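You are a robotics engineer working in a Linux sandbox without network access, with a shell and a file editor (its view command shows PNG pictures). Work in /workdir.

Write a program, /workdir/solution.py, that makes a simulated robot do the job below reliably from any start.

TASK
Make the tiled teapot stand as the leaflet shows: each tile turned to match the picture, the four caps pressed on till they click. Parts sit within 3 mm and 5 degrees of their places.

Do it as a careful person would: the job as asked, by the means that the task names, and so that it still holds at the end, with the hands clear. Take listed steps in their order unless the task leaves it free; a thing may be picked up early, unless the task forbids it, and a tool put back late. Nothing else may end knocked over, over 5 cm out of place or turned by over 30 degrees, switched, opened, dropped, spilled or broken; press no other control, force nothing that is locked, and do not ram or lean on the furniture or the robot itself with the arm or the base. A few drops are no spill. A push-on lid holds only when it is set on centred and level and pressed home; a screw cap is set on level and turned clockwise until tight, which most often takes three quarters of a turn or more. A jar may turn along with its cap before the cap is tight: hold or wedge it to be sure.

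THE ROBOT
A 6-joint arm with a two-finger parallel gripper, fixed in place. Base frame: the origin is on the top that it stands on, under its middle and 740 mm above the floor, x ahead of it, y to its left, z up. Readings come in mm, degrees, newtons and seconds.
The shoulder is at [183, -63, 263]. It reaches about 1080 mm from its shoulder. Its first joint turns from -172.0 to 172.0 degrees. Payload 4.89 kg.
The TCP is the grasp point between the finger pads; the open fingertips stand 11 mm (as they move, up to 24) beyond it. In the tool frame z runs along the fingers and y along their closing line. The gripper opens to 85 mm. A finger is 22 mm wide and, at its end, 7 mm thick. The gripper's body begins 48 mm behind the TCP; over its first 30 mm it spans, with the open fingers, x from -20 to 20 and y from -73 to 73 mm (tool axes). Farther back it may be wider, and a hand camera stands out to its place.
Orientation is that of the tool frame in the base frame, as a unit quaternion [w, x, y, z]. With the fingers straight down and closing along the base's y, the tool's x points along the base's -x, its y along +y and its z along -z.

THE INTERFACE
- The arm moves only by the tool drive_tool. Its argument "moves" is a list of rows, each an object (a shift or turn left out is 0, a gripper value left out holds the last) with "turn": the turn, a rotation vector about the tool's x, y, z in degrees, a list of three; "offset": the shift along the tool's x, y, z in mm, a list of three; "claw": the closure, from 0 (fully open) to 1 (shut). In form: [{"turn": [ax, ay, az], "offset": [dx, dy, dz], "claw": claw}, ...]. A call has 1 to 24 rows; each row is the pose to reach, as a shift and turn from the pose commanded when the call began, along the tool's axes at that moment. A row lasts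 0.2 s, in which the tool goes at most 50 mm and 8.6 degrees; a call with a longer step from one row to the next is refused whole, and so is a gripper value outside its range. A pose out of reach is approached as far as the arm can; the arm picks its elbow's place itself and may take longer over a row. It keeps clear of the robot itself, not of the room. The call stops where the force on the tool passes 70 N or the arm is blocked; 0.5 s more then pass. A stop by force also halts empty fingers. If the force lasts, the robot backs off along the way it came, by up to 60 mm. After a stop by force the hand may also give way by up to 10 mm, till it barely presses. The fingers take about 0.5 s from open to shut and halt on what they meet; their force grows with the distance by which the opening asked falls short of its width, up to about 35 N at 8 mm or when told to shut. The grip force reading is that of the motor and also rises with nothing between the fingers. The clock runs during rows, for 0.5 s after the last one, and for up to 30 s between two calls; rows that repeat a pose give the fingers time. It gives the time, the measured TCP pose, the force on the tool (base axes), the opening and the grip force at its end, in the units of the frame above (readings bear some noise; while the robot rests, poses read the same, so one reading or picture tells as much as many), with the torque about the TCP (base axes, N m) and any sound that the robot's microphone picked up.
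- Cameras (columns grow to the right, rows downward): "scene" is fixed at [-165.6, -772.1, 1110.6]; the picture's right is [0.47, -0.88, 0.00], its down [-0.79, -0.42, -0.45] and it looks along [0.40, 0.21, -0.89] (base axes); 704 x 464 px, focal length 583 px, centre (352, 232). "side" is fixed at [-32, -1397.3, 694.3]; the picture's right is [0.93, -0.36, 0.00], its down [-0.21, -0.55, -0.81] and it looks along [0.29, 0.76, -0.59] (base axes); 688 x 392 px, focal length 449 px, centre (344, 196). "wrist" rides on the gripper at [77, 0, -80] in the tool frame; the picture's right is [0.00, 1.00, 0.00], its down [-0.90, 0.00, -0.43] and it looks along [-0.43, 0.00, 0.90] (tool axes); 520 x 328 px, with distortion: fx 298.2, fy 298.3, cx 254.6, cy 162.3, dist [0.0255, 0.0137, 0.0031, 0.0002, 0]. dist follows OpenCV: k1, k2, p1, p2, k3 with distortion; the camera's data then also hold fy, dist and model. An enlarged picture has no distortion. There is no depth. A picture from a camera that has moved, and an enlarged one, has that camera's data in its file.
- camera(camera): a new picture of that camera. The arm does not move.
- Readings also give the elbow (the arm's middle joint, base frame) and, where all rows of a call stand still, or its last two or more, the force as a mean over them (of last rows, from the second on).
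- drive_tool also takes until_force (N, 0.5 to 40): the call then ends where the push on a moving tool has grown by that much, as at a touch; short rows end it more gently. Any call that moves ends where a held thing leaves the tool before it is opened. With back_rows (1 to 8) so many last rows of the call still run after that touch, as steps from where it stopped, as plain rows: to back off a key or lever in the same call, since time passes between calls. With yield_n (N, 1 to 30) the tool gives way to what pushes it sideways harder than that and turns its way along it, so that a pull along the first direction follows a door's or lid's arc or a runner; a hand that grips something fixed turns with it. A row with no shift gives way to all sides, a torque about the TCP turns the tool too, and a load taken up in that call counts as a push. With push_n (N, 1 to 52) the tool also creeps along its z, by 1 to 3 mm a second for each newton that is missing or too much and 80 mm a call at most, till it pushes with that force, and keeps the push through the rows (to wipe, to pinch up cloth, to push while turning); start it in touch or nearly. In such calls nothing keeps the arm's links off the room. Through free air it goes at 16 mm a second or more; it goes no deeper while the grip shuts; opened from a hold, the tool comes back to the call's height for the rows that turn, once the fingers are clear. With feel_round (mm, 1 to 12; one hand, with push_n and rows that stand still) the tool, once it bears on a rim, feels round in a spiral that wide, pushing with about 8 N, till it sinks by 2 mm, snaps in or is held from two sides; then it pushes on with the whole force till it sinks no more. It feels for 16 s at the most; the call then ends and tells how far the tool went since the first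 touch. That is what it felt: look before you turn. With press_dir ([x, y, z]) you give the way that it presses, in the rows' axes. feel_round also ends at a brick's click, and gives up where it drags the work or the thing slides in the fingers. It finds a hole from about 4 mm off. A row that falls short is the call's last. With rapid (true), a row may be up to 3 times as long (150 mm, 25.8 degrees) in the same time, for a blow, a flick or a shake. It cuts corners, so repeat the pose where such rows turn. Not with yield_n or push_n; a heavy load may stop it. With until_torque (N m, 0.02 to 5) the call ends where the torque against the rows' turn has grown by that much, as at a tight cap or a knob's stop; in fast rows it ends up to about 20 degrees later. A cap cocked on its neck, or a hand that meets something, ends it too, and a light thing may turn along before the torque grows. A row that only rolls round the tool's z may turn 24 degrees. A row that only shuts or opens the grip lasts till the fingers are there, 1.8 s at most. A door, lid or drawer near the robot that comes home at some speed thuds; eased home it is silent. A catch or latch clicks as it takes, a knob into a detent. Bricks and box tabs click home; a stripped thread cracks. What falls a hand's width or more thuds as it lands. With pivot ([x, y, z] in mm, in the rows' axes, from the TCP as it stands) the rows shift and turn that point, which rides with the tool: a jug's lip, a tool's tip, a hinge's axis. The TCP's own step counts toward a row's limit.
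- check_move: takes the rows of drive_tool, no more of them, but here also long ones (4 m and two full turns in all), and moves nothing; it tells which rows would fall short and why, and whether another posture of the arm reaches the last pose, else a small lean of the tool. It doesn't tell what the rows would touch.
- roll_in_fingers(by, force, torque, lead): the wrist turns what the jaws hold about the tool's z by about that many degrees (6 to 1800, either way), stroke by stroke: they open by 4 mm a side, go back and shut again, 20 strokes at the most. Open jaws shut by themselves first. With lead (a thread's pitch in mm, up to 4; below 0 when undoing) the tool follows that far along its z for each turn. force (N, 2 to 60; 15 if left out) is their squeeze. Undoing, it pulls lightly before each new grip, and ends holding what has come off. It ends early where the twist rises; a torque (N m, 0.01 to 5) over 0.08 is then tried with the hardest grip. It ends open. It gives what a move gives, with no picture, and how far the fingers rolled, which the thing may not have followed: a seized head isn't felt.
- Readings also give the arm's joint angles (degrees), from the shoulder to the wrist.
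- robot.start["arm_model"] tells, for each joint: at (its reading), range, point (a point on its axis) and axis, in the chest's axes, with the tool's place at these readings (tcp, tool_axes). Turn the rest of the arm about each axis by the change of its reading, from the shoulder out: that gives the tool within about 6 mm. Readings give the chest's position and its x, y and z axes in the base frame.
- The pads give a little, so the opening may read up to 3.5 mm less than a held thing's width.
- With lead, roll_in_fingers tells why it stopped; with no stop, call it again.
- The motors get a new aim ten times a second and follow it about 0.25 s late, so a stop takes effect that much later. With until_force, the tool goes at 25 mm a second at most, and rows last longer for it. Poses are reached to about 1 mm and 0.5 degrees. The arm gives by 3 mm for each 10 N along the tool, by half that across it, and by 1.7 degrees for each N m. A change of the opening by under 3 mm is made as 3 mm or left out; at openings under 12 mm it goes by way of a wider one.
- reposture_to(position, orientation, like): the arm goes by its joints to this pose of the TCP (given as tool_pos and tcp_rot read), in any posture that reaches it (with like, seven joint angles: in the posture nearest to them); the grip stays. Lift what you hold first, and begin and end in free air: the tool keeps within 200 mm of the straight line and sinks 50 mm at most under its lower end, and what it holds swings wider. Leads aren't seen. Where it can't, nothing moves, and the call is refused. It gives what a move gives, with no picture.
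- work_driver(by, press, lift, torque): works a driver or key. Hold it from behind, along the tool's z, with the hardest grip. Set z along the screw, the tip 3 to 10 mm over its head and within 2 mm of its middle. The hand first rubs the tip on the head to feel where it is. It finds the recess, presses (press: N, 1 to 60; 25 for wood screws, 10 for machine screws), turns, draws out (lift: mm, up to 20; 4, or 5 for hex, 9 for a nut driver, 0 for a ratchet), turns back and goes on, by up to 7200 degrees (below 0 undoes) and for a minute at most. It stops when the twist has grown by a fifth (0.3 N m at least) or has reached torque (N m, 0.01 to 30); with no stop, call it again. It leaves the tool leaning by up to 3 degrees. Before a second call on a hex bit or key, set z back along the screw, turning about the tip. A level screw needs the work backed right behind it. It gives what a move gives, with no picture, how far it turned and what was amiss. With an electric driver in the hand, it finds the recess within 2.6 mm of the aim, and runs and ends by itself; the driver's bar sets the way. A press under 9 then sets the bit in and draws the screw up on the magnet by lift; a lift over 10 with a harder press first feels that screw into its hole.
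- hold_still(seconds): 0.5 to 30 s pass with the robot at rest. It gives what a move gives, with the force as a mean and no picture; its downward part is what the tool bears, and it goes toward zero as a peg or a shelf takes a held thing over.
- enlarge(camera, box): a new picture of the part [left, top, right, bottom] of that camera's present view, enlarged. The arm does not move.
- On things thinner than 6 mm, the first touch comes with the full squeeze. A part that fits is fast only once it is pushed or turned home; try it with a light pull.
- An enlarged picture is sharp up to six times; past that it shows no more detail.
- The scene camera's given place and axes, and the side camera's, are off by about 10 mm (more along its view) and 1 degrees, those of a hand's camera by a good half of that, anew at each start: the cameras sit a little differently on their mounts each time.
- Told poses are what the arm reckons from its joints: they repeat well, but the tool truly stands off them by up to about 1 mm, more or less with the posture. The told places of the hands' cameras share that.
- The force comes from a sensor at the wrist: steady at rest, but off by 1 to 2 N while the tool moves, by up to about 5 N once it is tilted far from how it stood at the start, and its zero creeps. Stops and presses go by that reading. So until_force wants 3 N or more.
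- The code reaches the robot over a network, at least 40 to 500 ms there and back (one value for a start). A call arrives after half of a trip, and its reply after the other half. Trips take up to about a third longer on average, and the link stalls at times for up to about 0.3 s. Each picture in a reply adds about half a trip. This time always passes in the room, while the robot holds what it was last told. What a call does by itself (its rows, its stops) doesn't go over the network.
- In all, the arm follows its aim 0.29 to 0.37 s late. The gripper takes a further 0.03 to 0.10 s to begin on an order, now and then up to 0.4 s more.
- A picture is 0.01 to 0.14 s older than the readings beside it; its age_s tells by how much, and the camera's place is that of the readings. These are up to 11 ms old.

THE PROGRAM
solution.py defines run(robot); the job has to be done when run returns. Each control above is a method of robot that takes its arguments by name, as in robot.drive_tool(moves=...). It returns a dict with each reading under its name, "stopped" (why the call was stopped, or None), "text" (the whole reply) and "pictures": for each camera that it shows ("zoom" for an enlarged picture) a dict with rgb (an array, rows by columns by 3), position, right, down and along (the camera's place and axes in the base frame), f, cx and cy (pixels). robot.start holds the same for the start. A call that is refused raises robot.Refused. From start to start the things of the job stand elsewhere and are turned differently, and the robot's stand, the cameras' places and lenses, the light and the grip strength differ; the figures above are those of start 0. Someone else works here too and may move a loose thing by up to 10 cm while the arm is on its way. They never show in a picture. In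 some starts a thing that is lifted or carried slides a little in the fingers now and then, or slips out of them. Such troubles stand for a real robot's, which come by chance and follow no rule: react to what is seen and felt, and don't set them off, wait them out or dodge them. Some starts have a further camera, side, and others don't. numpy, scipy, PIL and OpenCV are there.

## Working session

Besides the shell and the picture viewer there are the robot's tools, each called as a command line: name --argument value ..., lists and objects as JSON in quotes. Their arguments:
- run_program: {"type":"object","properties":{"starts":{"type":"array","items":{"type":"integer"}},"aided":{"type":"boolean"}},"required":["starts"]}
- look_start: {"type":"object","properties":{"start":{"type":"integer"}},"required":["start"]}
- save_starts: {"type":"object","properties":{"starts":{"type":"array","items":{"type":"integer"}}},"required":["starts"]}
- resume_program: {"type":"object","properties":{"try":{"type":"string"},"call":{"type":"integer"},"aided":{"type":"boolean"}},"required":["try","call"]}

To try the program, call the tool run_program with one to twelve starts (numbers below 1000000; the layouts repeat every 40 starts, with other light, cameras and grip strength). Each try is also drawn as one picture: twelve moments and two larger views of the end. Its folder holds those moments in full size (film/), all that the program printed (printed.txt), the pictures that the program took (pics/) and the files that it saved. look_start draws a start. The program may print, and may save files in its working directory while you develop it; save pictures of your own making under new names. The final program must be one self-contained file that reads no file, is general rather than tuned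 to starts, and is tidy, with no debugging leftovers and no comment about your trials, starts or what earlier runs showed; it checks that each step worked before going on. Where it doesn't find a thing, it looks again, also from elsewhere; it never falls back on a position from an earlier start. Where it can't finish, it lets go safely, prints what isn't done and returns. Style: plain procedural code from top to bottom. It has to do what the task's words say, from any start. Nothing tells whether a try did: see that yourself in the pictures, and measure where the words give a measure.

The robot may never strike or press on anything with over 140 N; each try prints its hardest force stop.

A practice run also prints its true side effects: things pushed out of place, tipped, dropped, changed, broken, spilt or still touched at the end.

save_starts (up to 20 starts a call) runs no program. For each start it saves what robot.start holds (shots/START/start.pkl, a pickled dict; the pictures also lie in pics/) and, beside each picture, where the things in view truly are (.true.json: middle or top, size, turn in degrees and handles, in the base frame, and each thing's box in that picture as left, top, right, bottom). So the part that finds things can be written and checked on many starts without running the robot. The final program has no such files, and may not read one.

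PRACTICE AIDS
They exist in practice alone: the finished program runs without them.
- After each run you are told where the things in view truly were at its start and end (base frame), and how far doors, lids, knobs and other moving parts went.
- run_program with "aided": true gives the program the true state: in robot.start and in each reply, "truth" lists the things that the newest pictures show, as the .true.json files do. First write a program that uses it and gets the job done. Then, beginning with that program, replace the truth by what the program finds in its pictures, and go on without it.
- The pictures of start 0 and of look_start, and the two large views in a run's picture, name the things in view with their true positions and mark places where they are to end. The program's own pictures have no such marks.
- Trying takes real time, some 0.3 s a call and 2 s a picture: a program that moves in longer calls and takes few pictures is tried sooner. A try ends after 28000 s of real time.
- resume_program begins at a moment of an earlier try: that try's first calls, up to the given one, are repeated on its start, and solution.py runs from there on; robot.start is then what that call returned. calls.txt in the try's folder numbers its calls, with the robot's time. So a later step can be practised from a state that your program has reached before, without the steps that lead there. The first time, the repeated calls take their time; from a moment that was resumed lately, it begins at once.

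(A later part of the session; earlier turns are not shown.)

```bash
cd /workdir && wc -l src/* && cat build.sh && cat src/1_motion.py src/2_shapes.py
```

```text
  377 src/1_motion.py
  133 src/2_shapes.py
  149 src/3_vision.py
   91 src/4_spot.py
  278 src/5_look.py
  397 src/6_handle.py
  104 src/7_main.py
   33 src/collect.py
   51 src/dev.py
   24 src/x_exp.py
 1637 total
#!/bin/bash
# ./build.sh dev [extra] | final
cd /workdir
if [ "$1" = final ]; then cat src/[0-9]_*.py | grep -v '# DEV$' > solution.py; else cat src/[0-9]_*.py src/dev.py $2 > solution.py; fi
python -m py_compile solution.py && wc -l solution.py
"""Assembles the tiled teapot stand in the leaflet's order.

Lengths are in mm and angles in degrees. A pose is a 4 x 4 matrix, in the robot's
base frame unless it is said to be in another one.
"""
import re
from functools import lru_cache
from itertools import product, takewhile
from types import SimpleNamespace

import cv2
import numpy as np
from scipy.ndimage import gaussian_filter1d
from scipy.spatial.transform import Rotation

OPEN = 85.0                # the gripper's widest opening
FINGER_HALF = 11.0         # half a finger's width
TRAVEL_Z = 90.0            # height of the TCP at which a held part clears the stand
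SURVEY_Z = 330.0           # height of the TCP at which the hand clears the leaflet
POST = (-110.0, -135.0)    # where the mast on the robot's pedestal stands
BASE_TOP, BOARD_TOP = 14.0, 9.0
PIN_AT, TILE_PITCH = 82.0, 48.0
LEAFLET_LEAN = 30.0
UP = np.array([0.0, 0.0, 1.0])

arm = SimpleNamespace()    # the robot, its last readings and its calibration
room = SimpleNamespace()   # what has been seen on the table


class Trouble(Exception):
    """A step did not work out."""


# ---------------------------------------------------------------- geometry

def pose(x=0.0, y=0.0, z=0.0, rx=0.0, ry=0.0, rz=0.0):
    """The pose with this shift and this rotation vector."""
    T = np.eye(4)
    T[:3, :3] = cv2.Rodrigues(np.radians([float(rx), float(ry), float(rz)]))[0]
    T[:3, 3] = x, y, z
    return T


def numbers(T):
    """The shift and rotation vector of a pose."""
    return np.r_[T[:3, 3], Rotation.from_matrix(T[:3, :3]).as_rotvec(degrees=True)]


def inv(T):
    return np.linalg.inv(T)


def apply(T, points):
    return np.asarray(points, float) @ T[:3, :3].T + T[:3, 3]


def length(v):
    return np.linalg.norm(v, axis=-1)


def unit(v):
    return v / (length(v)[..., None] + 1e-12)


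def wrap(angle, period=360.0):
    return (angle + period / 2) % period - period / 2


def bearing(v):
    return np.degrees(np.arctan2(v[1], v[0]))


def heading(T):
    """Where the x axis of a pose points, seen from above."""
    return bearing(T[:2, 0])


def tilt(T):
    """The angle between the z axis of a pose and straight up."""
    return np.degrees(np.arccos(np.clip(T[2, 2], -1, 1)))


def apart(A, B):
    """The distance between two poses, seen from above."""
    return length(A[:2, 3] - B[:2, 3])


def downward(place, yaw, lean=(0, 0, 0)):
    """The tool pose with the fingers down and the camera towards yaw, then leant over."""
    return pose(*place, *lean) @ pose(rz=yaw) @ pose(rx=180)


def yaw_and_lean(T):
    """The yaw and lean with which downward gives a tool pose."""
    lean = unit(np.cross(T[:3, 2], UP)) * (180 - tilt(T))
    return heading(pose(0, 0, 0, *-lean) @ T), lean


def at_height(T, z):
    return pose(z=z - T[2, 3]) @ T


def box_corners(low, high):
    return np.array(list(product(*zip(low, high))), float)


def box_distance(points, low, high):
    """How far points lie outside a box; below zero inside it."""
    beyond = np.maximum(np.subtract(low, points), np.subtract(points, high))
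    return length(np.maximum(beyond, 0)) + np.minimum(beyond.max(-1), 0)


# ---------------------------------------------------------------- the arm's shape

def tip_reach(width):
    """How far the fingertips stand beyond the TCP at this opening."""
    return np.sqrt(57.15 ** 2 - (width / 2 - 5.7) ** 2) - 32.95


def arm_frames(angles):
    """A point on each joint's axis, the axes and the tool pose at these joint angles."""
    model = arm.model
    T, points, axes = pose(*arm.chest), [], []
    for point, axis, turn in zip(model["point"], model["axis"], angles - model["at"]):
        points.append(apply(T, point))
        axes.append(T[:3, :3] @ axis)
        step = pose(0, 0, 0, *(axis * turn))
        step[:3, 3] = point - step[:3, :3] @ point
        T = T @ step
    tool = pose(*model["tcp"])
    tool[:3, :3] = model["tool_axes"].T
    return np.array(points), np.array(axes), T @ tool


def solve_joints(T, angles):
    """Joint angles near the given ones that reach T, with the joints' places and axes; or None."""
    for _ in range(25):
        points, axes, tool = arm_frames(angles)
        turn = cv2.Rodrigues(T[:3, :3] @ tool[:3, :3].T)[0].ravel()
        miss = np.r_[T[:3, 3] - tool[:3, 3], 200 * turn]
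        if length(miss) < 1.0:
            low, high = arm.model["range"].T
            inside = (low == high) | ((angles > low + 2) & (angles < high - 2))
            return (angles, points, axes) if inside.all() else None
        J = np.c_[np.cross(axes, tool[:3, 3] - points), 200 * axes].T
        step = np.degrees(J.T @ np.linalg.solve(J @ J.T + 4 * np.eye(6), miss))
        angles = angles + step * min(1, 20 / np.abs(step).max())
    return None


def obstacle_distance(points):
    """How far points are from the leaflet's stand and from the robot's pedestal."""
    distance = box_distance(points, (-165, -190, 55), (165, 105, 100))
    if room.leaflet is None:
        return distance
    sheet = box_distance(apply(inv(room.leaflet @ pose(ry=LEAFLET_LEAN)), points), (0, -213, -10), (20, 213, 303))
    prop = box_distance(apply(inv(room.leaflet), points), (100, -213, -10), (195, 213, 150))
    return np.minimum(distance, np.minimum(sheet, prop))


def hand_balls(T, width):
    """The middles and radii of balls that cover the hand; the first six are the fingers."""
    side = width / 2
    balls = [(0, s * y, z, r) for y, z, r in
             ((side + 3, 12, 11), (side + 6, -10, 14), (side + 12, -35, 20), (44, -66, 22)) for s in (-1, 1)]
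    balls = np.array(balls + [(0, 0, -90, 38), (0, 0, -125, 42), (0, 0, -180, 50),
                              (0, 0, -242, 60), (82, 0, -91, 30)], float)
    return apply(T, balls[:, :3]), balls[:, 3]


def hand_room(T, width):
    """The least gap between the hand, with its camera and what it holds, and the obstacles."""
    middles, radii = hand_balls(T, width)
    gap = (obstacle_distance(middles) - radii).min()
    if arm.held:
        half = half_size(arm.held.kind)
        gap = min(gap, obstacle_distance(apply(T @ arm.held.grip, box_corners(-half, half))).min())
    return gap


def hand_height(T):
    """How far the hand's body and camera are above the stand or any part that may lie there."""
    middles, radii = hand_balls(T, 0)
    over_stand = length(middles[:, :2] - room.middle[:2]) < 135 + radii
    return (middles[:, 2] - radii - np.where(over_stand, 41, 23))[6:].min()


def to_easy_reach(place):
    """The level way from a place to the ring round the robot where the arm works best."""
    out = np.r_[place[:2] - arm.model["point"][0][:2], 0]
    return 560 * unit(out) - out


def arm_room(path, angles):
    """The least gap that the arm's links keep, also from each other, on a path from these joint angles."""
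    least = np.inf
    for T in path:
        solved = solve_joints(T, angles)
        if solved is None or least < -15:
            return -np.inf
        angles, points, axes = solved
        shoulder, elbow, wrist1, wrist2 = points[2:6]
        thick = np.r_[np.linspace(shoulder, elbow + 131 * axes[1], 10), [elbow + 20 * axes[1], elbow + 75 * axes[1]]]
        thin = np.r_[np.linspace(elbow, wrist1, 16), np.linspace(wrist1 - 20 * axes[1], wrist2, 5)]
        least = min(least, obstacle_distance(thick).min() - 62, obstacle_distance(thin).min() - 44,
                    thin[:, 2].min() - 85, length(thin[:, :2] - POST).min() - 130, 7 * (158.7 - angles[3]))
    return least


def usual_angles(T):
    """Rough joint angles that reach T with the elbow up and the wrist over the tool."""
    out = apply(T, (0, 0, -242))[:2] - arm.model["point"][0][:2]
    first = bearing(out) - np.degrees(np.arcsin(min(1, 134 / length(out))))
    raised = np.degrees(np.arcsin(np.clip((length(out) - 120) / 817, 0.2, 0.95)))
    return np.array([first, raised, 0, 180 - 2 * raised, 180 - raised, 90, wrap(first - yaw_and_lean(T)[0] + 180)])


def can_be_at(T, width):
    return hand_room(T, width) > 3 and arm_room([T], usual_angles(T)) > 12


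# ---------------------------------------------------------------- moving

def line(A, B, step=45.0, turn=8.0):
    """Poses from A (left out) to B, at most one row apart."""
    move = numbers(inv(A) @ B)
    count = int(max(1, np.ceil(length(move[:3]) / step), np.ceil(length(move[3:]) / turn)))
    return [A @ pose(*(move * (k + 1) / count)) for k in range(count)]


def sweep(A, B, spin, curved, detour, timing):
    """Poses from A to B, straight or curved round the robot, while the hand spins."""
    hub = arm.model["point"][0][:2]
    a, b = complex(*(A[:2, 3] - hub)), complex(*(B[:2, 3] - hub))
    (yaw, lean_a), (_, lean_b) = yaw_and_lean(A), yaw_and_lean(B)
    t = np.linspace(0, 1, 600)
    spot = a + (b - a) * t
    if curved:
        spot = np.interp(t, (0, 1), np.abs([a, b])) * np.exp(1j * np.interp(t, (0, 1), np.angle([a, b])))
    place = np.c_[hub[0] + spot.real, hub[1] + spot.imag, np.interp(t, (0, 1), (A[2, 3], B[2, 3]))]
    place += np.outer(np.interp(t, (0, 0.25, 0.75, 1), (0, 1, 1, 0)), detour)
    turned = spin * np.interp(t, timing, (0, 1))
    effort = np.maximum(length(np.diff(place, axis=0)) / 38,
                        (np.abs(np.diff(turned)) + np.diff(t) * length(lean_b - lean_a)) / 7)
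    effort = np.r_[0, np.cumsum(effort + 1e-6)]
    picks = np.searchsorted(effort, np.linspace(0, effort[-1], int(effort[-1]) + 2)[1:-1])
    return [downward(place[k], yaw + turned[k], lean_a + (lean_b - lean_a) * t[k]) for k in picks] + [B]


def rows_for(path):
    """The rows for a path, with turns that run on past half a circle."""
    rows, turn = [], np.zeros(3)
    for T in path:
        move = numbers(inv(arm.aim) @ T)
        turn = move[3:] - 360 * unit(move[3:]) * (length(move[3:] - turn) > 180)
        rows.append({"offset": move[:3].tolist(), "turn": turn.tolist()})
    return rows


def robot_objection(path):
    """What the robot has against a path, such as that it would meet itself; or nothing."""
    rows = list(takewhile(lambda row: length(row["turn"]) < 290, rows_for(path)))
    picks = np.unique(np.linspace(len(rows) - 1, 0, min(24, len(rows))).round().astype(int))
    text = arm.robot.check_move(moves=[rows[k] for k in picks])["text"]
    if "short by" in text: log("check:", path[-1][:3, 3], text[text.index("("):][:90])  # DEV
    return text if "short by" in text else ""


def note(reply):
    """Keeps the readings of a reply."""
    w, x, y, z = reply["tcp_rot"]
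    arm.tool = pose(*reply["tool_pos"], *Rotation.from_quat([x, y, z, w]).as_rotvec(degrees=True))
    arm.angles = np.array(reply["joint angles"], float)
    arm.width = reply["grip_width"]
    arm.force = np.array(reply["ft_force"], float)
    arm.reply = reply
    arm.clicks += len(re.findall("^heard:.*(snap|click)", reply["text"], re.MULTILINE))
    dev_note(reply)  # DEV


def drive(path, width=None, **options):
    """Runs the tool along a path. Returns False if it was stopped or fell short."""
    for first in range(0, len(path), 24):
        piece = path[first:first + 24]
        rows = rows_for(piece)
        if width is not None:
            rows[0]["claw"] = float(np.clip(1 - width / OPEN, 0, 1))
        note(arm.robot.drive_tool(moves=rows, **options))
        if arm.reply["stopped"] or "out of reach" in arm.reply["text"]:
            arm.aim, arm.adrift = arm.tool, True
            return False
        arm.aim = piece[-1]
    return True


def reposture(T):
    """Takes the tool by the joints to a pose nearby, in free air. This also gives the robot its aim anew."""
    log("anchor", numbers(inv(T) @ arm.tool))  # DEV
    x, y, z, w = Rotation.from_matrix(T[:3, :3]).as_quat().tolist()
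    try:
        note(arm.robot.reposture_to(position=T[:3, 3].tolist(), orientation=[w, x, y, z], like=arm.angles.tolist()))
        arm.aim, arm.adrift = T, False
    except arm.robot.Refused:
        log("REPOSTURE refused")  # DEV
        arm.aim = arm.tool
        move(T, T)


def routes(A, B):
    """Paths from A to B that keep the hand off the obstacles, the simplest first."""
    spin = wrap(yaw_and_lean(B)[0] - yaw_and_lean(A)[0])
    back = -room.leaflet[:3, 0] if room.leaflet is not None else np.zeros(3)
    easy = unit(to_easy_reach((A[:3, 3] + B[:3, 3]) / 2))
    need = min(12, hand_room(A, arm.width) - 1, hand_room(B, arm.width) - 1)
    for detour, timing, curved, turn in product(
            (0 * UP, 50 * (back + UP), 90 * easy + 40 * UP, 130 * UP, 125 * (back + UP), 130 * easy + 260 * UP),
            ((0, 1), (0.3, 0.7), (0, 0.4), (0.6, 1)), (True, False),
            (spin, spin - np.copysign(360, spin))):
        path = sweep(A, B, turn, curved, detour, timing)
        if all(hand_room(T, arm.width) > need and hand_height(T) > 10 for T in path):
            yield path


def travel(T, width=None, onward=()):
    """Takes the tool to T through free air, if there is a way there and on through the onward poses."""
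    start, end = (pose(z=max(0, TRAVEL_Z - P[2, 3], 35 - hand_height(P))) @ P for P in (arm.aim, T))
    rise = line(arm.aim, start) if start[2, 3] > arm.aim[2, 3] + 1 else []
    descent = line(end, T, step=25)
    gap = arm_room([end, *descent, *onward], usual_angles(end))
    if gap < 12 or hand_room(T, max(arm.width, width or 0)) < 3:
        return False
    need, asked = min(40, gap, arm_room([arm.aim, *rise], arm.angles)) - 6, 0
    for middle in routes(start, end):
        path = rise + middle + descent
        if arm_room([*path, *onward], arm.angles) <= need:
            continue
        objection = robot_objection([*path, *onward])
        if not objection:
            if not drive(path + [T], width) and arm.reply["stopped"]:
                raise Trouble("the arm stopped on its way: " + arm.reply["stopped"])
            arrived = arm.aim is T
            if arrived and (arm.adrift or length((arm.tool - T)[:3, 3]) > 1.8):
                reposture(T)
            return arrived
        asked += 1
        if "(row 1:" in objection and (rise or asked > 10):
            place = arm.aim[:3, 3]
            reposture(downward(place + 40 * unit(to_easy_reach(place)) + 70 * UP, yaw_and_lean(arm.aim)[0]))
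            raise Trouble("the arm was in its own way")
        if asked == (2 if "no clear posture" in objection else 14):
            break
    return False


def move(*poses, step=45.0, width=None):
    """Runs the tool straight from pose to pose, over short ways that should be free."""
    path = [T for A, B in zip((arm.aim, *poses), poses) for T in line(A, B, step)]
    if not drive(path, width):
        raise Trouble("the arm did not get there: " + (arm.reply["stopped"] or "out of reach"))


def feel_towards(T, force=5.0, step=2.0):
    """Moves slowly towards T till the tool touches something. Returns how far it fell short."""
    way, adrift = unit((T - arm.aim)[:3, 3]), arm.adrift
    if drive(line(arm.aim, T, step=step), until_force=force):
        return 0.0
    if "as was asked" not in (arm.reply["stopped"] or ""):
        raise Trouble("the arm did not get there: " + (arm.reply["stopped"] or "out of reach"))
    short = way @ (T - arm.tool)[:3, 3]
    arm.aim, arm.adrift = pose(*-short * way) @ T, adrift
    return short


def push_down(force, **options):
    """Lets the tool push along its fingers with this force."""
    drive([arm.aim] * 6, push_n=force, **options)
    arm.aim, arm.adrift = arm.tool, True


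# ---------------------------------------------------------------- what the things look like
# A part's frame has its origin in the part's middle and z up as it sits in the stand.
# A rail lies along x, its full-length half down. A tile's outer side is towards +x, +y.

GREEN, YELLOW, WHITE = (45, 115, 65), (215, 175, 40), (215, 215, 215)
RED, BLUE = (180, 70, 40), (35, 65, 150)
# Weights on log(red, green, blue) by which a material's edge makes a step of at least 1.
SLATE, BRASS, WOOD, PAPER, DARK = (5, -14, 5), (3.3, 2.2, -5.5), (15, -9, -6), (7, -19, 14), (-2, -2, -2)
TILE_HALF, TILE_THICK = 23.72, 13.0
CAP_HALF = 6.0
TILES = ("flower tile", "border tile", "corner tile")
PARTS = TILES + ("rail", "cap")


def disc(x, y, radius):
    angle = np.radians(np.arange(0, 360, 5))
    return np.c_[x + radius * np.cos(angle), y + radius * np.sin(angle)]


def petal(root, tip, half_width):
    t = np.linspace(0, 1, 25)
    way = np.subtract(tip, root)
    bulge = np.outer(half_width * np.abs(np.sin(np.pi * t ** 0.8)) ** 0.95, unit(way)[::-1] * (1, -1))
    spine = root + np.outer(t, way)
    return np.r_[spine + bulge, (spine - bulge)[-2:0:-1]]


def lifted(outline, z):
    return np.c_[outline, np.full(len(outline), z)]


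def tile_pattern(kind):
    """The painted shapes of a tile as (colour, outline), the undermost first."""
    square = TILE_HALF * np.array([(1, 1), (-1, 1), (-1, -1), (1, -1)])
    if kind == "flower tile":
        rays = disc(0, 0, 1)[::9]
        return ([(GREEN, square)] + [(YELLOW, petal(0.55 * ray, 21.67 * ray, 3.97)) for ray in rays[::2]]
                + [(WHITE, petal(0.2 * ray, 28.67 * ray, 4.11)) for ray in rays[1::2]]
                + [(RED, disc(0, 0, 5.32))])
    if kind == "border tile":
        return ([(BLUE, square), (WHITE, disc(-47.9, 0, 58.65)), (YELLOW, disc(-47.9, 0, 54.3)),
                 (RED, petal((-20.6, 0), (1.38, 0), 3.87))]
                + [(GREEN, petal((-22.5, 0), (-4.2, y), 4.07)) for y in (-15.44, 15.44)]
                + [(WHITE, disc(17.81, y, 2.2)) for y in (-14.47, 0, 14.47)])
    return ([(BLUE, square), (WHITE, disc(-48.3, -48.3, 59.2)), (YELLOW, disc(-48.3, -48.3, 54.84))]
            + [(WHITE, petal((-4.7, -4.7), tip, 3.64)) for tip in ((17.6, 17.6), (15.17, -2), (-2, 15.17))]
            + [(RED, disc(-4.8, -4.8, 2.92))])


@lru_cache(None)
def tile_face(kind):
    """A tile's face in the middle of a white picture 64 mm wide, at 10 pixels to the mm."""
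    face = np.full((640, 640, 3), WHITE, np.uint8)
    for colour, outline in tile_pattern(kind):
        cv2.fillPoly(face, [np.round(outline * 10 + 319.5).astype(np.int32)], colour)
    beside = np.abs(np.arange(640) - 319.5) > 10 * TILE_HALF
    face[beside] = face[:, beside] = WHITE
    return face.astype(np.float32)


def rounded_box(low, high, radius):
    ways = unit(np.array(list(product((-1, 0, 1), repeat=3)), float))
    return (box_corners(np.add(low, radius), np.subtract(high, radius))[:, None] + radius * ways).reshape(-1, 3)


@lru_cache(None)
def bodies(kind):
    """The convex pieces that a thing is made of, as (points, material)."""
    if kind == "leaflet":
        return [(apply(pose(ry=LEAFLET_LEAN), box_corners((0, -210, 0), (0, 210, 300))), PAPER)]
    if kind == "base":
        return [(rounded_box((-97, -97, 0), (97, 97, BASE_TOP), 0.8), SLATE)]
    if kind == "rail":
        return [(rounded_box((-91, -9, -7), (91, 9, 0), 0.6), WOOD),
                (rounded_box((-72.6, -9, -7), (72.6, 9, 7), 0.6), WOOD)]
    if kind == "cap":
        profile = ((7.6, -CAP_HALF), (7.95, -5.6), (7.95, 4.5), (7.5, 4.9), (4, 5.6), (0, CAP_HALF))
        return [(np.vstack([lifted(disc(0, 0, radius), z) for radius, z in profile]), BRASS)]
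    half = np.array([TILE_HALF, TILE_HALF, TILE_THICK / 2])
    return [(box_corners(-half, half), None)]


@lru_cache(None)
def half_size(kind):
    return np.abs(shell(kind, np.eye(4))).max(0)


def shell(kind, T):
    """Points that span a thing at T."""
    return apply(T, np.vstack([points for points, _ in bodies(kind)]))


def shifted(kind, A, B):
    """How far any point of a thing goes, at most, from one pose to another."""
    return length(shell(kind, A) - shell(kind, B)).max()


def walk_round(ring, spacing):
    """Evenly spaced points on a closed line, and the line's direction at each."""
    sides = np.roll(ring, -1, axis=0) - ring
    ends = np.cumsum(length(sides))
    walked = np.arange(spacing / 2, ends[-1], spacing)
    k = np.searchsorted(ends, walked)
    return ring[k] + sides[k] - unit(sides[k]) * (ends[k] - walked)[:, None], unit(sides[k])


@lru_cache(None)
def markings(kind):
    """Paint edges and hole rims on a part's flat faces: rows of point, direction, colour step."""
    rows = [np.zeros((0, 9))]
    for x, z in product((-PIN_AT, PIN_AT), (0, -7)) if kind == "rail" else ():
        points, ways = walk_round(lifted(disc(x, 0, 3.6), z)[::1 if z == 0 else -1], 0.7)
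        rows.append(np.c_[points, ways, np.tile(DARK, (len(points), 1))])
    for _, outline in tile_pattern(kind)[1:] if kind in TILES else ():
        points, ways = walk_round(lifted(outline, TILE_THICK / 2), 1.5)
        inward = ways[:, 1::-1] * (-1, 1)
        probes = np.array([points[:, :2] + inward * step for step in (0.9, 0.25, -0.25, -0.9)])
        column, row = np.clip(probes * 10 + 320, 0, 639).astype(int).transpose(2, 0, 1)
        deep, inside, outside, far = np.log(tile_face(kind)[row, column])
        plain = (length(deep - inside) + length(far - outside) == 0) & (length(inside - outside) > 0)
        rows.append(np.c_[points, ways, 14 * unit(inside - outside)][plain])
    return np.vstack(rows)


def finger_bodies(width):
    """Boxes round the fingers and their links, in the tool frame."""
    side, tip = width / 2, tip_reach(width)
    pad = np.r_[box_corners((-12, side - 0.5, tip - 40), (12, side + 9, tip + 0.7)),
                box_corners((-13, side, tip - 40), (13, side + 17, tip - 30))]
    link = box_corners((-20, side - 3, -55), (20, side + 35, tip - 36))
    return [points * (1, sign, 1) for points in (pad, link) for sign in (-1, 1)]
```

```bash
cd /workdir && cat src/3_vision.py src/4_spot.py
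```

```text
# ---------------------------------------------------------------- pictures

def as_view(picture):
    """A picture of the hand camera with its lens, its told pose and the hand's state."""
    axes = np.transpose([picture["right"], picture["down"], picture["along"]])
    view = SimpleNamespace(rgb=np.asarray(picture["rgb"], np.float32), focal=picture["f"],
                           centre=np.array([picture["cx"], picture["cy"]]) - 0.5,
                           told=pose(*picture["position"], *Rotation.from_matrix(axes).as_rotvec(degrees=True)))
    view.size = np.array(view.rgb.shape[1::-1])
    view.light = (view.rgb + 6) ** 2.2
    view.clear = np.pad(np.ones(view.size[::-1] - 4, np.uint8), 2)
    for points in finger_bodies(arm.width):
        hide(view, apply(arm.tool, points))
    return view


def camera_of(view):
    return view.told @ arm.camera_fix


def project(view, points, camera=None):
    """The pixels at which points are seen, and the pixels to the mm there."""
    local = apply(inv(camera_of(view) if camera is None else camera), points)
    scale = view.focal / np.maximum(local[..., 2], 5)
    return local[..., :2] * scale[..., None] + view.centre, scale


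def hide(view, points):
    """Leaves what lies behind a convex body out of all that is measured in a view."""
    cv2.fillConvexPoly(view.clear, cv2.convexHull(project(view, points)[0].round().astype(np.int32)), 0)


def sample(image, pixels):
    return cv2.remap(image, pixels.astype(np.float32), None, cv2.INTER_LINEAR, borderMode=cv2.BORDER_REPLICATE)


def take_view(points=None, margin=6.0, of_held=False):
    """A new picture from the hand camera, enlarged round the points if any are given."""
    lens = SimpleNamespace(**{**vars(arm.lens), "told": arm.tool @ arm.camera_mount})
    low, size = np.zeros(2), lens.size
    if points is not None:
        pixels, scale = project(lens, points)
        low = np.clip(pixels.min(0) - margin * scale.max(), 0, lens.size)
        high = np.clip(pixels.max(0) + margin * scale.max(), 0, lens.size)
        size = lens.size * max(1 / 6, *((high - low) / lens.size))
        low = np.clip((low + high - size) / 2, 0, lens.size - size)
    reply = arm.robot.enlarge(camera="wrist", box=[int(round(edge)) for edge in (*low, *(low + size))])
    dev_shot(reply)  # DEV
    view = as_view(reply["pictures"]["zoom"])
    arm.pictures += 1       # the camera's told place on the hand is averaged over all pictures
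    arm.camera_mount = arm.camera_mount @ pose(*numbers(inv(lens.told) @ view.told) / arm.pictures)
    arm.tool = view.told @ inv(arm.camera_mount)
    if arm.held and not of_held:
        half = half_size(arm.held.kind) + 2
        hide(view, apply(arm.tool @ arm.held.grip, box_corners(-half, half)))
    return view


# ---------------------------------------------------------------- measuring a pose by edges

def visible_edges(kind, T, view):
    """The edges that a view should show of a thing at T, in rows like those of markings."""
    eye = apply(inv(T), camera_of(view)[:3, 3])
    marks = markings(kind)
    rows = [marks[unit(eye - marks[:, :3])[:, 2] * np.where(marks[:, 2] < 0, -1, 1) > 0.3]]
    pieces = [(points[cv2.convexHull(project(view, apply(T, points))[0].astype(np.float32),
                                     clockwise=True, returnPoints=False).ravel()], material)
              for points, material in bodies(kind) if material is not None]
    for ring, material in pieces:
        points, ways = walk_round(ring, max(np.sqrt(length(np.ptp(ring, axis=0))) / 5, 2.5 * length(eye) / view.focal))
        outer = np.ones(len(points), bool)
        for other, other_material in pieces:
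            if other_material is material and other is not ring:
                border = project(view, apply(T, other))[0].astype(np.float32)
                outer &= [cv2.pointPolygonTest(border, pixel, True) < 0.5
                          for pixel in project(view, apply(T, points))[0]]
        rows.append(np.c_[points, ways, np.tile(material, (len(points), 1))][outer])
    return np.vstack(rows)


def find_edges(edges, T, view, reach):
    """Seeks these edges of a thing at T in a view, up to reach mm to either side."""
    points, ways, colours = np.split(edges, 3, axis=1)
    pixels, scale = project(view, apply(T, points))
    along = unit(project(view, apply(T, points + 0.1 * ways))[0] - pixels)
    outward = along[:, ::-1] * (-1, 1)
    step = max(0.5, reach * np.median(scale) / 14)
    offsets = step * np.arange(-20, 21)
    track = pixels[:, None] + offsets[:, None] * outward[:, None]
    soft = cv2.GaussianBlur(view.light, (0, 0), min(step + 0.3, 6))
    light = sum(sample(soft, track + 2 * k * step * along[:, None]) for k in range(-2, 3))

    shade = (np.log(light) * colours[:, None]).sum(2) / 2.2
    drop = -gaussian_filter1d(shade, 1.5, axis=1, order=1)
    clear = cv2.erode(sample(view.clear, track), np.ones((1, 9), np.uint8)) > 0
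    peak = clear & (drop >= np.roll(drop, 1, axis=1)) & (drop >= np.roll(drop, -1, axis=1))
    nearness = np.exp(-(offsets / max(1.5, reach * np.median(scale))) ** 2)
    best = (np.sqrt(np.maximum(drop, 0)) * peak * nearness)[:, 6:-6].argmax(1) + 6
    around = np.arange(len(best))[:, None], best[:, None] + np.arange(-6, 7)

    window = light[around]
    slope = np.maximum((np.diff(window, axis=1) * (window[:, -1:] - window[:, :1])).sum(2), 0).astype(float) ** 2
    shift = offsets[best] + step * slope @ np.arange(-5.5, 6) / (slope.sum(1) + 1e-9)
    seen = clear[:, 20]
    found = seen & peak[around][:, 6] & (shade[around][:, 0] - shade[around][:, -1] > 1)
    return SimpleNamespace(view=view, points=points[found], outward=outward[found], scale=scale[found],
                           pixels=(pixels + shift[:, None] * outward)[found], seen=seen.sum(), total=len(seen))


def edge_misses(edge_sets, T, change):
    """How far (mm) found edges lie off a thing at T, with T and the camera changed a little."""
    return np.concatenate([
        ((project(e.view, apply(T @ pose(*change[:6]), e.points), camera_of(e.view) @ pose(*change[6:]))[0]
          - e.pixels) * e.outward).sum(1) / e.scale for e in edge_sets])


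def measure(kind, T, views, reach, slack, camera_slack=(0,) * 6, fine=0.6):
    """Fits a thing, guessed to be within reach mm of T, to its edges in the views.

    slack is how far each shift and turn of T may be off. Returns the pose and the
    share of the thing's edges that are seen where they should be. With camera_slack
    it also corrects the camera's place on the hand.
    """
    change = np.zeros(12)
    slack = np.r_[slack, camera_slack]
    free = np.flatnonzero(slack)
    for stage in np.geomspace(reach, fine, 3 + int(1.5 * np.log2(reach / fine))):
        guess = T @ pose(*change[:6])
        edge_sets = [find_edges(edges, guess, view, stage) for view in views
                     if len(edges := visible_edges(kind, guess, view))]
        scale = np.concatenate([[]] + [e.scale for e in edge_sets])
        if len(scale) < 15:
            return T, 0.0
        blur = np.hypot(stage / 4, 0.3 / scale)
        misses = edge_misses(edge_sets, T, change)
        J = np.transpose([(edge_misses(edge_sets, T, change + 0.01 * nudge) - misses) / 0.01
                          for nudge in np.eye(12)[free]])
        for _ in range(6):
            weighted = J.T * 40 * len(views) / len(misses) / (blur ** 2 + misses ** 2)
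            change[free] -= np.linalg.solve(weighted @ J + np.diag(slack[free] ** -2.0),
                                            weighted @ misses + change[free] / slack[free] ** 2)
            misses = edge_misses(edge_sets, T, change)
        arm.camera_fix = arm.camera_fix @ pose(*change[6:])
        change[6:] = 0
    expected = sum(max(e.seen, 0.25 * e.total) for e in edge_sets)
    DEV.last = edge_sets, misses  # DEV
    return T @ pose(*change[:6]), np.sum(np.abs(misses) < np.hypot(fine / 2, 0.7 / scale)) / expected


# ---------------------------------------------------------------- spotting things

CELL = 2.0                 # the size of a pixel in a plan view


def plan_view(views, middle, radius, z):
    """The views laid onto the level plane at height z, as if seen from straight above."""
    steps = np.arange(-radius, radius + 1, CELL)
    places = np.dstack(np.meshgrid(middle[0] + steps, middle[1] + steps, z))
    rgb, weight = 0, 0
    for view in views:
        pixels = project(view, places)[0]
        steepness = unit(camera_of(view)[:3, 3] - places)[..., 2]
        share = sample(view.clear, pixels) * (steepness > 0.62) * steepness ** 12
        shrink = CELL * view.focal / (camera_of(view)[2, 3] - z)
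        rgb = rgb + share[..., None] * sample(cv2.GaussianBlur(view.rgb, (0, 0), 0.35 * shrink), pixels)
        weight = weight + share
    rgb = (rgb / (weight[..., None] + 1e-9)).astype(np.float32)
    shades = np.where(weight[..., None] > 0, np.log(rgb + 10), np.nan).astype(np.float32)
    return SimpleNamespace(places=places, rgb=rgb, shades=shades, known=weight > 0)


def outline_probes(kind):
    """Pairs of points just inside and outside a thing's outline."""
    if kind == "leaflet":
        return [((6, y), (-8, y)) for y in np.linspace(-200, 200, 21)]
    if kind == "cap":
        return [(3 * ray, 16 * ray) for ray in disc(0, 0, 1)[::6]]
    if kind == "base":
        side = [((90, y), (106, y)) for y in np.linspace(-80, 80, 6)]
        return np.r_[side, np.flip(side, 2), np.negative(side), -np.flip(side, 2)]
    side = [((x, 3), (x, 17)) for x in np.linspace(-80, 80, 9)] + [((84, y), (99, y)) for y in (-3, 3)]
    return np.r_[side, np.negative(side)]


def outline_scores(kind, plan):
    """For each heading, how well a thing's outline fits at each place of a plan view."""
    probes = outline_probes(kind)
    layer = cv2.GaussianBlur(plan.shades @ np.float32(bodies(kind)[0][1]), (3, 3), 1) / 2
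    size, rim = len(layer), 110
    layer = np.pad(layer, rim, constant_values=np.nan)
    for yaw in range(0, {"leaflet": 360, "base": 90, "rail": 180, "cap": 1}[kind], 3):
        cells = np.round(probes @ pose(rz=yaw)[:2, :2].T / CELL).astype(int) + rim
        score = np.zeros((size, size), np.float32)
        for (x0, y0), (x1, y1) in cells:
            step = layer[y0:y0 + size, x0:x0 + size] - layer[y1:y1 + size, x1:x1 + size]
            score += cv2.patchNaNs(step, 0).clip(-1, 1)
        if kind == "leaflet":       # it faces the base
            behind, beside = np.moveaxis((plan.places - room.middle)[..., :2] @ pose(rz=yaw)[:2, :2], 2, 0)
            score *= (behind > 90) & (np.abs(beside) < 260)
        yield yaw, score / len(cells)


def pattern_scores(kind, plan):
    """For each heading, how well a tile's pattern matches at each place of a plan view."""
    cells = CELL * np.dstack(np.meshgrid(np.arange(-12, 13), np.arange(-12, 13)))
    inside = (length(cells) < 24.5).astype(np.float32)
    emphasis = np.eye(3, dtype=np.float32) - 0.17
    picture = plan.rgb @ emphasis
    spread = cv2.filter2D(picture ** 2, -1, inside) - cv2.filter2D(picture, -1, inside) ** 2 / inside.sum()
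    spread = np.sqrt(spread.sum(2) + 12 ** 2 * inside.sum())
    whole = cv2.filter2D(plan.known.astype(np.float32), -1, inside) > 0.95 * inside.sum()
    face = cv2.GaussianBlur(tile_face(kind), (0, 0), 13) @ emphasis
    for yaw in range(0, 90 if kind == "flower tile" else 360, 9):
        pattern = sample(face, cells @ pose(rz=yaw)[:2, :2] * 10 + 319.5)
        pattern = (pattern - pattern[inside > 0].mean(0)) * inside[..., None]
        match = cv2.matchTemplate(picture, pattern / np.linalg.norm(pattern), cv2.TM_CCORR)
        yield yaw, np.pad(match, 12) * whole / spread


def covers(kind, T, places, margin):
    """Whether places lie within a margin of a thing at T, seen from above."""
    return (np.abs(apply(inv(pose(*T[:3, 3], rz=heading(T))), places)) < half_size(kind) + margin)[..., :2].all(-1)


def spot(kind, plan, least=0.55):
    """Rough poses of the things of a kind in a plan view, as (score, pose), the best first."""
    best, yaws = np.zeros((2, *plan.known.shape), np.float32)
    for yaw, score in (pattern_scores if kind in TILES else outline_scores)(kind, plan):
        score = cv2.GaussianBlur(score, (0, 0), 0.5 if kind in TILES else 1.2)
        yaws[score > best] = yaw
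        best = np.maximum(best, score)
    found = []
    while best.max() > least and len(found) < 12:
        cell = np.unravel_index(best.argmax(), best.shape)
        T = pose(*plan.places[cell], rz=yaws[cell])
        found.append((best[cell], T))
        best[covers(kind, T, plan.places, 8)] = 0
    return found
```

```bash
cd /workdir && cat src/5_look.py
```

```text
# ---------------------------------------------------------------- looking round

LEVEL = (20, 20, 0, 0, 0, 5)     # the slack of a thing that stands flat on the table
LYING_AT = {"rail": 14, "cap": 9, **dict.fromkeys(TILES, 20)}     # usual height of what is spotted


def yaws_near(yaw, step=30):
    return sorted(yaw + np.arange(-180, 180, step), key=lambda other: abs(other - yaw))


def present_yaw():
    return yaw_and_lean(arm.aim)[0]


def look_at(point, distance, yaws, sideways=0.0):
    """Brings the hand camera this far from a point, at the first yaw that the arm can get to."""
    in_view = apply(arm.camera_mount @ arm.camera_fix, (sideways, -0.06 * distance, distance))
    axis = np.cross(UP, unit(to_easy_reach(point)))
    for lean, yaw in sorted(product((0, 10, 20, 30), enumerate(yaws)), key=lambda way: way[0] + 2.5 * way[1][0]):
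        T = downward(point, yaw[1], lean * axis) @ pose(*-in_view)
        if room.leaflet is None:
            T = at_height(T, max(T[2, 3], SURVEY_Z))
        if hand_room(T, OPEN) > 10 and travel(T, None if arm.held else OPEN):
            return True
    return False


def survey():
    """Pictures of the whole work area from above; from other places at each call."""
    room.surveys += 1
    DEV.tag = "survey"  # DEV
    first = bearing(arm.aim[:3, 3] - room.middle) + 17 * room.surveys
    views = []
    for radius, turns in ((400, range(0, 360, 36)), (130, range(315, 0, -90))):
        for turn in turns:
            point = apply(pose(*room.middle, rz=first + turn), (radius, 0, 0))
            if obstacle_distance(point + 70 * UP) > -40 and look_at(point, 430, yaws_near(first + turn + 180, 45)):
                views.append(take_view())
    if not views:
        raise Trouble("the hand camera cannot be brought over the table")
    return views


def find_base_and_leaflet(views):
    """Finds the base, and the leaflet on its stand, which the arm has to keep clear of.

    The base's x axis is made to point away from one who reads the leaflet.
    """
    def best_fit(kind, z, radius):
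        fits = [(score, *measure(kind, at_height(T, z), views, 30, LEVEL, fine=10))
                for score, T in spot(kind, plan_view(views, room.middle, radius, 7), 0.5)[:4]]
        score, T, quality = max(fits, key=lambda fit: fit[0] + fit[2], default=(0, None, 0))
        log(kind, [(round(float(s), 2), round(float(q), 2)) for s, _, q in fits], numbers(T) if quality else None)  # DEV
        if score + quality < 0.85:
            raise Trouble(f"the {kind} is not to be seen")
        return T

    base = best_fit("base", 0, 450)
    room.middle = base[:3, 3]
    if room.leaflet is None:
        room.leaflet = best_fit("leaflet", 6, 500)
    away = heading(room.leaflet if room.base is None else room.base)
    room.base = pose(*room.middle, rz=away + wrap(heading(base) - away, 90))


def without_fitted(view, kinds=PARTS):
    """The view with the parts of these kinds that are in the stand left out."""
    view = SimpleNamespace(**{**vars(view), "clear": view.clear.copy()})
    for place in room.places:
        if place.seen is not None and place.kind in kinds:
            hide(view, shell(place.kind, room.base @ place.seen))
    return view


def base_views(yaw, distance, aim=(0, 0), sideways=0.0):
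    """A picture of the base without what is on it, or none. aim is taken from the camera's side."""
    DEV.tag = "base"  # DEV
    point = apply(pose(*room.base[:3, 3], rz=yaw), (*aim, BASE_TOP))
    if not look_at(point, distance, yaws_near(yaw), sideways):
        return []
    return [without_fitted(take_view(shell("base", room.base), 15))]


def corner_views(yaw):
    """A picture of a corner of the base, from low enough for a held part to fall harmlessly."""
    return base_views(yaw, 175, (50, 70))


def measure_base(reach):
    """Measures the base from all four sides."""
    views = [view for yaw in square_yaw() + np.arange(0, 360, 90) for view in corner_views(yaw)]
    T, quality = measure("base", room.base, views, reach, LEVEL)
    if quality < 0.5:
        room.known = False
        raise Trouble("the base is no longer where it was seen")
    room.base = T


def calibrate():
    """Finds how the camera sits on the hand, from pictures of the base from all sides."""
    far, near, old_fix = [], [], arm.camera_fix
    for yaw in square_yaw() + np.arange(0, 360, 90):
        far += base_views(yaw, 320, sideways=-80) + base_views(yaw, 320, sideways=80)
        near += corner_views(yaw)
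    for views, reach, camera_slack in ((far + near, 25, (7, 7, 7, 1, 1, 1)), (near, 1.5, (1, 1, 0, 0, 0, 0))):
        room.base, quality = measure("base", room.base, views, reach, LEVEL, camera_slack)
        log("calibrated", numbers(room.base), quality, numbers(arm.camera_fix), len(views))  # DEV
        if quality < 0.55:
            arm.camera_fix = old_fix
            raise Trouble("the pictures of the base do not agree")


def square_yaw():
    """The yaw nearest to the present one that is square to the base."""
    return present_yaw() + wrap(heading(room.base) - present_yaw(), 90)


def spot_loose(kind, view, middle, radius):
    """Like spot, for the parts in a view that are not yet fitted."""
    view = without_fitted(view, TILES if kind in TILES else [kind])
    hide(view, shell("leaflet", room.leaflet))
    doubt = 0.3 if kind == "cap" else 0     # the stand's pins and yellow paint look like caps
    return [(score - doubt * covers("base", room.base, T[:3, 3], 12), T)
            for score, T in spot(kind, plan_view([view], middle, radius, LYING_AT[kind]), 0.6)]


def add_hint(kind, T, score):
    """Notes where a part of a kind may lie. A score of 2 is for one that has been measured."""
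    rivals = [hint for hint in room.hints if hint.kind == kind and apart(hint.pose, T) < 14]
    if all(hint.score <= score for hint in rivals):
        room.hints = [hint for hint in room.hints if all(hint is not rival for rival in rivals)]
        room.hints.append(SimpleNamespace(kind=kind, pose=T, score=score))


def gather_hints(views):
    """Notes what the survey's pictures show of loose parts and of free table."""
    room.hints = []
    wanted = {place.kind for place in room.places if place.seen is None}
    for view, kind in product(views, wanted):
        for score, T in spot_loose(kind, view, apply(camera_of(view), 400 * UP), 330):
            add_hint(kind, T, score)
    room.plan = plan_view(views, room.middle, 560, 0)


def ways_to_lie(kind):
    """The ways in which a part may lie, as poses from the rough one, with the slack of each."""
    if kind in TILES:
        return [(pose(0, 0, 0, *lean, 0) @ pose(z=-TILE_THICK / 2), (6, 6, 6, 10, 10, 8))
                for lean in [(0, 0), *disc(0, 0, 17)[::12]]]
    if kind == "rail":
        return [(pose(rx=roll), (8, 6, 6, 0.3, 3, 3)) for roll in (0, 35, 90, 180, 270, 325)]
    rolls = [(0, 0), (0, 180), *product(range(0, 360, 45), (40, 90))]
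    return [(pose(rz=yaw) @ pose(ry=roll), (5, 5, 5, *[12 if roll % 180 else 2] * 2, 0)) for yaw, roll in rolls]


def shows_bore(T, view):
    """Whether the end of a cap at T that should have the bore is flat, and even in colour but for its middle."""
    face, middle = (np.log(sample(view.rgb, project(view, apply(T, circles))[0]) + 10) for circles in np.split(
        np.array([lifted(disc(0, 0, radius), -CAP_HALF) for radius in (6.3, 5.5, 4.7, 3, 2.3, 1.5)]), 2))
    usual = np.median(face, axis=(0, 1))
    log("   bore", length(middle - usual).mean(), length(face - usual).mean())  # DEV
    return length(middle - usual).mean() > 3 * length(face - usual).mean()


def measure_cap(T, views):
    """Tells the ends of a cap apart, whose outline fits T. Returns its pose and the quality."""
    slack = (3, 3, 3, 3, 3, 0)
    if apply(inv(T), camera_of(views[0])[:3, 3])[2] > 0:
        T = measure("cap", T @ pose(rx=180), views, 2, slack)[0]
    if not any([shows_bore(T, view) for view in views]):
        T = measure("cap", T @ pose(rx=180), views, 2, slack)[0]
    for ground in (0, BOARD_TOP):
        if abs(T[2, 2]) > 0.99 and abs(T[2, 3] - CAP_HALF - ground) < 3:
            level = pose(*T[:2, 3], ground + CAP_HALF, rx=180 * (T[2, 2] < 0))
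            return measure("cap", level, views, 2, (3, 3, 0, 0, 0, 0))
    return measure("cap", T, views, 1, slack)


def measure_loose(kind, rough, views):
    """The pose of a loose part that best explains the views, and its quality."""
    def evidence(fit):
        return fit[1] * (sum(len(visible_edges(kind, fit[0], view)) for view in views) if kind == "rail" else 1)

    fits = [measure(kind, rough @ lie, views, 6, slack) for lie, slack in ways_to_lie(kind)]
    log("   lies", [(round(tilt(T)), round(float(q), 2), round(evidence((T, q)))) for T, q in sorted(fits, key=evidence)[::-1][:7]])  # DEV
    T, quality = max(fits, key=evidence)
    return measure_cap(T, views) if kind == "cap" else (T, quality)


def examine(kind, hint):
    """Looks closely where a part may lie. Returns its pose and the pictures, or None."""
    DEV.tag = "examine " + kind  # DEV
    yaw = present_yaw()
    if kind == "rail":
        yaw += wrap(heading(hint.pose) + 90 - yaw, 180)
    for _ in range(3 if hint.score > 0.78 else 1):
        if not look_at(hint.pose[:3, 3], 210, yaws_near(yaw), -40):
            return None
        yaw, wide = present_yaw(), take_view()
        found = spot_loose(kind, wide, hint.pose[:3, 3], 200)
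        log("examine", kind, hint.pose[:3, 3], round(float(hint.score), 2), [(round(float(s), 2), round(apart(T, hint.pose))) for s, T in found][:5])  # DEV
        if found:
            rough = max(found, key=lambda one: one[0] - min(apart(one[1], hint.pose), 40) / 200)[1]
            views = [take_view(shell(kind, rough), 22)]
            if look_at(rough[:3, 3], 210, yaws_near(yaw), 50):
                views.append(take_view(shell(kind, rough), 22))
            T, quality = measure_loose(kind, rough, views)
            log("   ->", T[:3, 3], "yaw", heading(T), "tilt", tilt(T), "q", quality, dev_truth(kind, T)); dev_mark(kind, T); DEV.shots[-1]["rough"] = rough, len(views)  # DEV
            end_on = kind != "cap" or abs(unit(apply(inv(T), camera_of(wide)[:3, 3]))[2]) > 0.35
            if quality > 0.6 and end_on:
                for score, other in found:
                    if other is not rough and apart(other, hint.pose) < 14:
                        add_hint(kind, other, score)
                return T, views
            if quality > 0.6:
                yaw = bearing(T[:2, 2] * np.sign(T[2, 2]))
                continue
        yaw += 150 if kind == "rail" else 110
    return None


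def upset(T, place):
    """By what angle a part at T has to be turned over for its place."""
    return abs(tilt(T) - tilt(place.pose))


def find_part(place):
    """Finds a loose part for a place, if possible one that lies the right way up."""
    def promise(hint):
        return hint.score if hint.score < 2 or upset(hint.pose, place) < 50 else 0.78 - upset(hint.pose, place) / 1e4

    for search in range(3):
        if search:
            gather_hints(survey())
        for _ in range(14):
            hints = [hint for hint in room.hints if hint.kind == place.kind]
            if place.kind == "rail" and search < 2:
                hints = [hint for hint in hints if hint.score != 2 or upset(hint.pose, place) < 130]
            if not hints:
                break
            hint = max(hints, key=promise)
            room.hints = [other for other in room.hints if other is not hint]
            found = examine(place.kind, hint)
            if found:
                add_hint(place.kind, found[0], 2)
                if hint.score == 2 or upset(found[0], place) < 50:
                    return found
    raise Trouble(f"no {place.kind} is to be found")


def greenness(plan):
    return cv2.GaussianBlur(plan.shades[..., 1] - plan.shades[..., 0], (5, 5), 1.5)


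def free_spot(radius):
    """Finds a place in easy reach where the table is bare for this radius, and looks at it."""
    DEV.tag = "free"  # DEV
    places, green = room.plan.places, greenness(room.plan)
    table = np.nanmedian(green[covers("base", room.base, places, 30) & ~covers("base", room.base, places, 10)])
    space = CELL * cv2.distanceTransform(np.pad(np.uint8(green > table - 0.09), 1), cv2.DIST_L2, 5)[1:-1, 1:-1]
    headroom = obstacle_distance(places.reshape(-1, 3) + 60 * UP).reshape(space.shape)
    awkward = np.abs(length(places[..., :2] - arm.model["point"][0][:2]) - 600) + length(places - room.middle) / 3
    merit = np.minimum(space, radius + 70) + 0.5 * np.minimum(headroom, 280) - 0.3 * awkward
    merit[(space < radius) | (apply(inv(room.leaflet), places)[..., 0] > -60)] = -np.inf
    for _ in range(6):
        middle = places[np.unravel_index(merit.argmax(), merit.shape)]
        aims = apply(pose(*middle, rz=present_yaw()), [(0.4 * radius, 60, 0), (-0.4 * radius, -60, 0)])
        views = [take_view() for aim in aims if merit.max() > -np.inf and look_at(aim, 190, yaws_near(present_yaw()))]
        if views:
            plan = plan_view(views, middle, radius, 0)
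            green = greenness(plan)[length(plan.places - middle) < radius]
            log("free spot", middle, table, np.nanmin(green), np.nanmedian(green))  # DEV
            if np.nanmin(green) > max(np.nanmedian(green), table - 0.05) - 0.12:
                return middle
        merit[length(places - middle) < 60] = -np.inf
    raise Trouble("there is no free place on the table")
```

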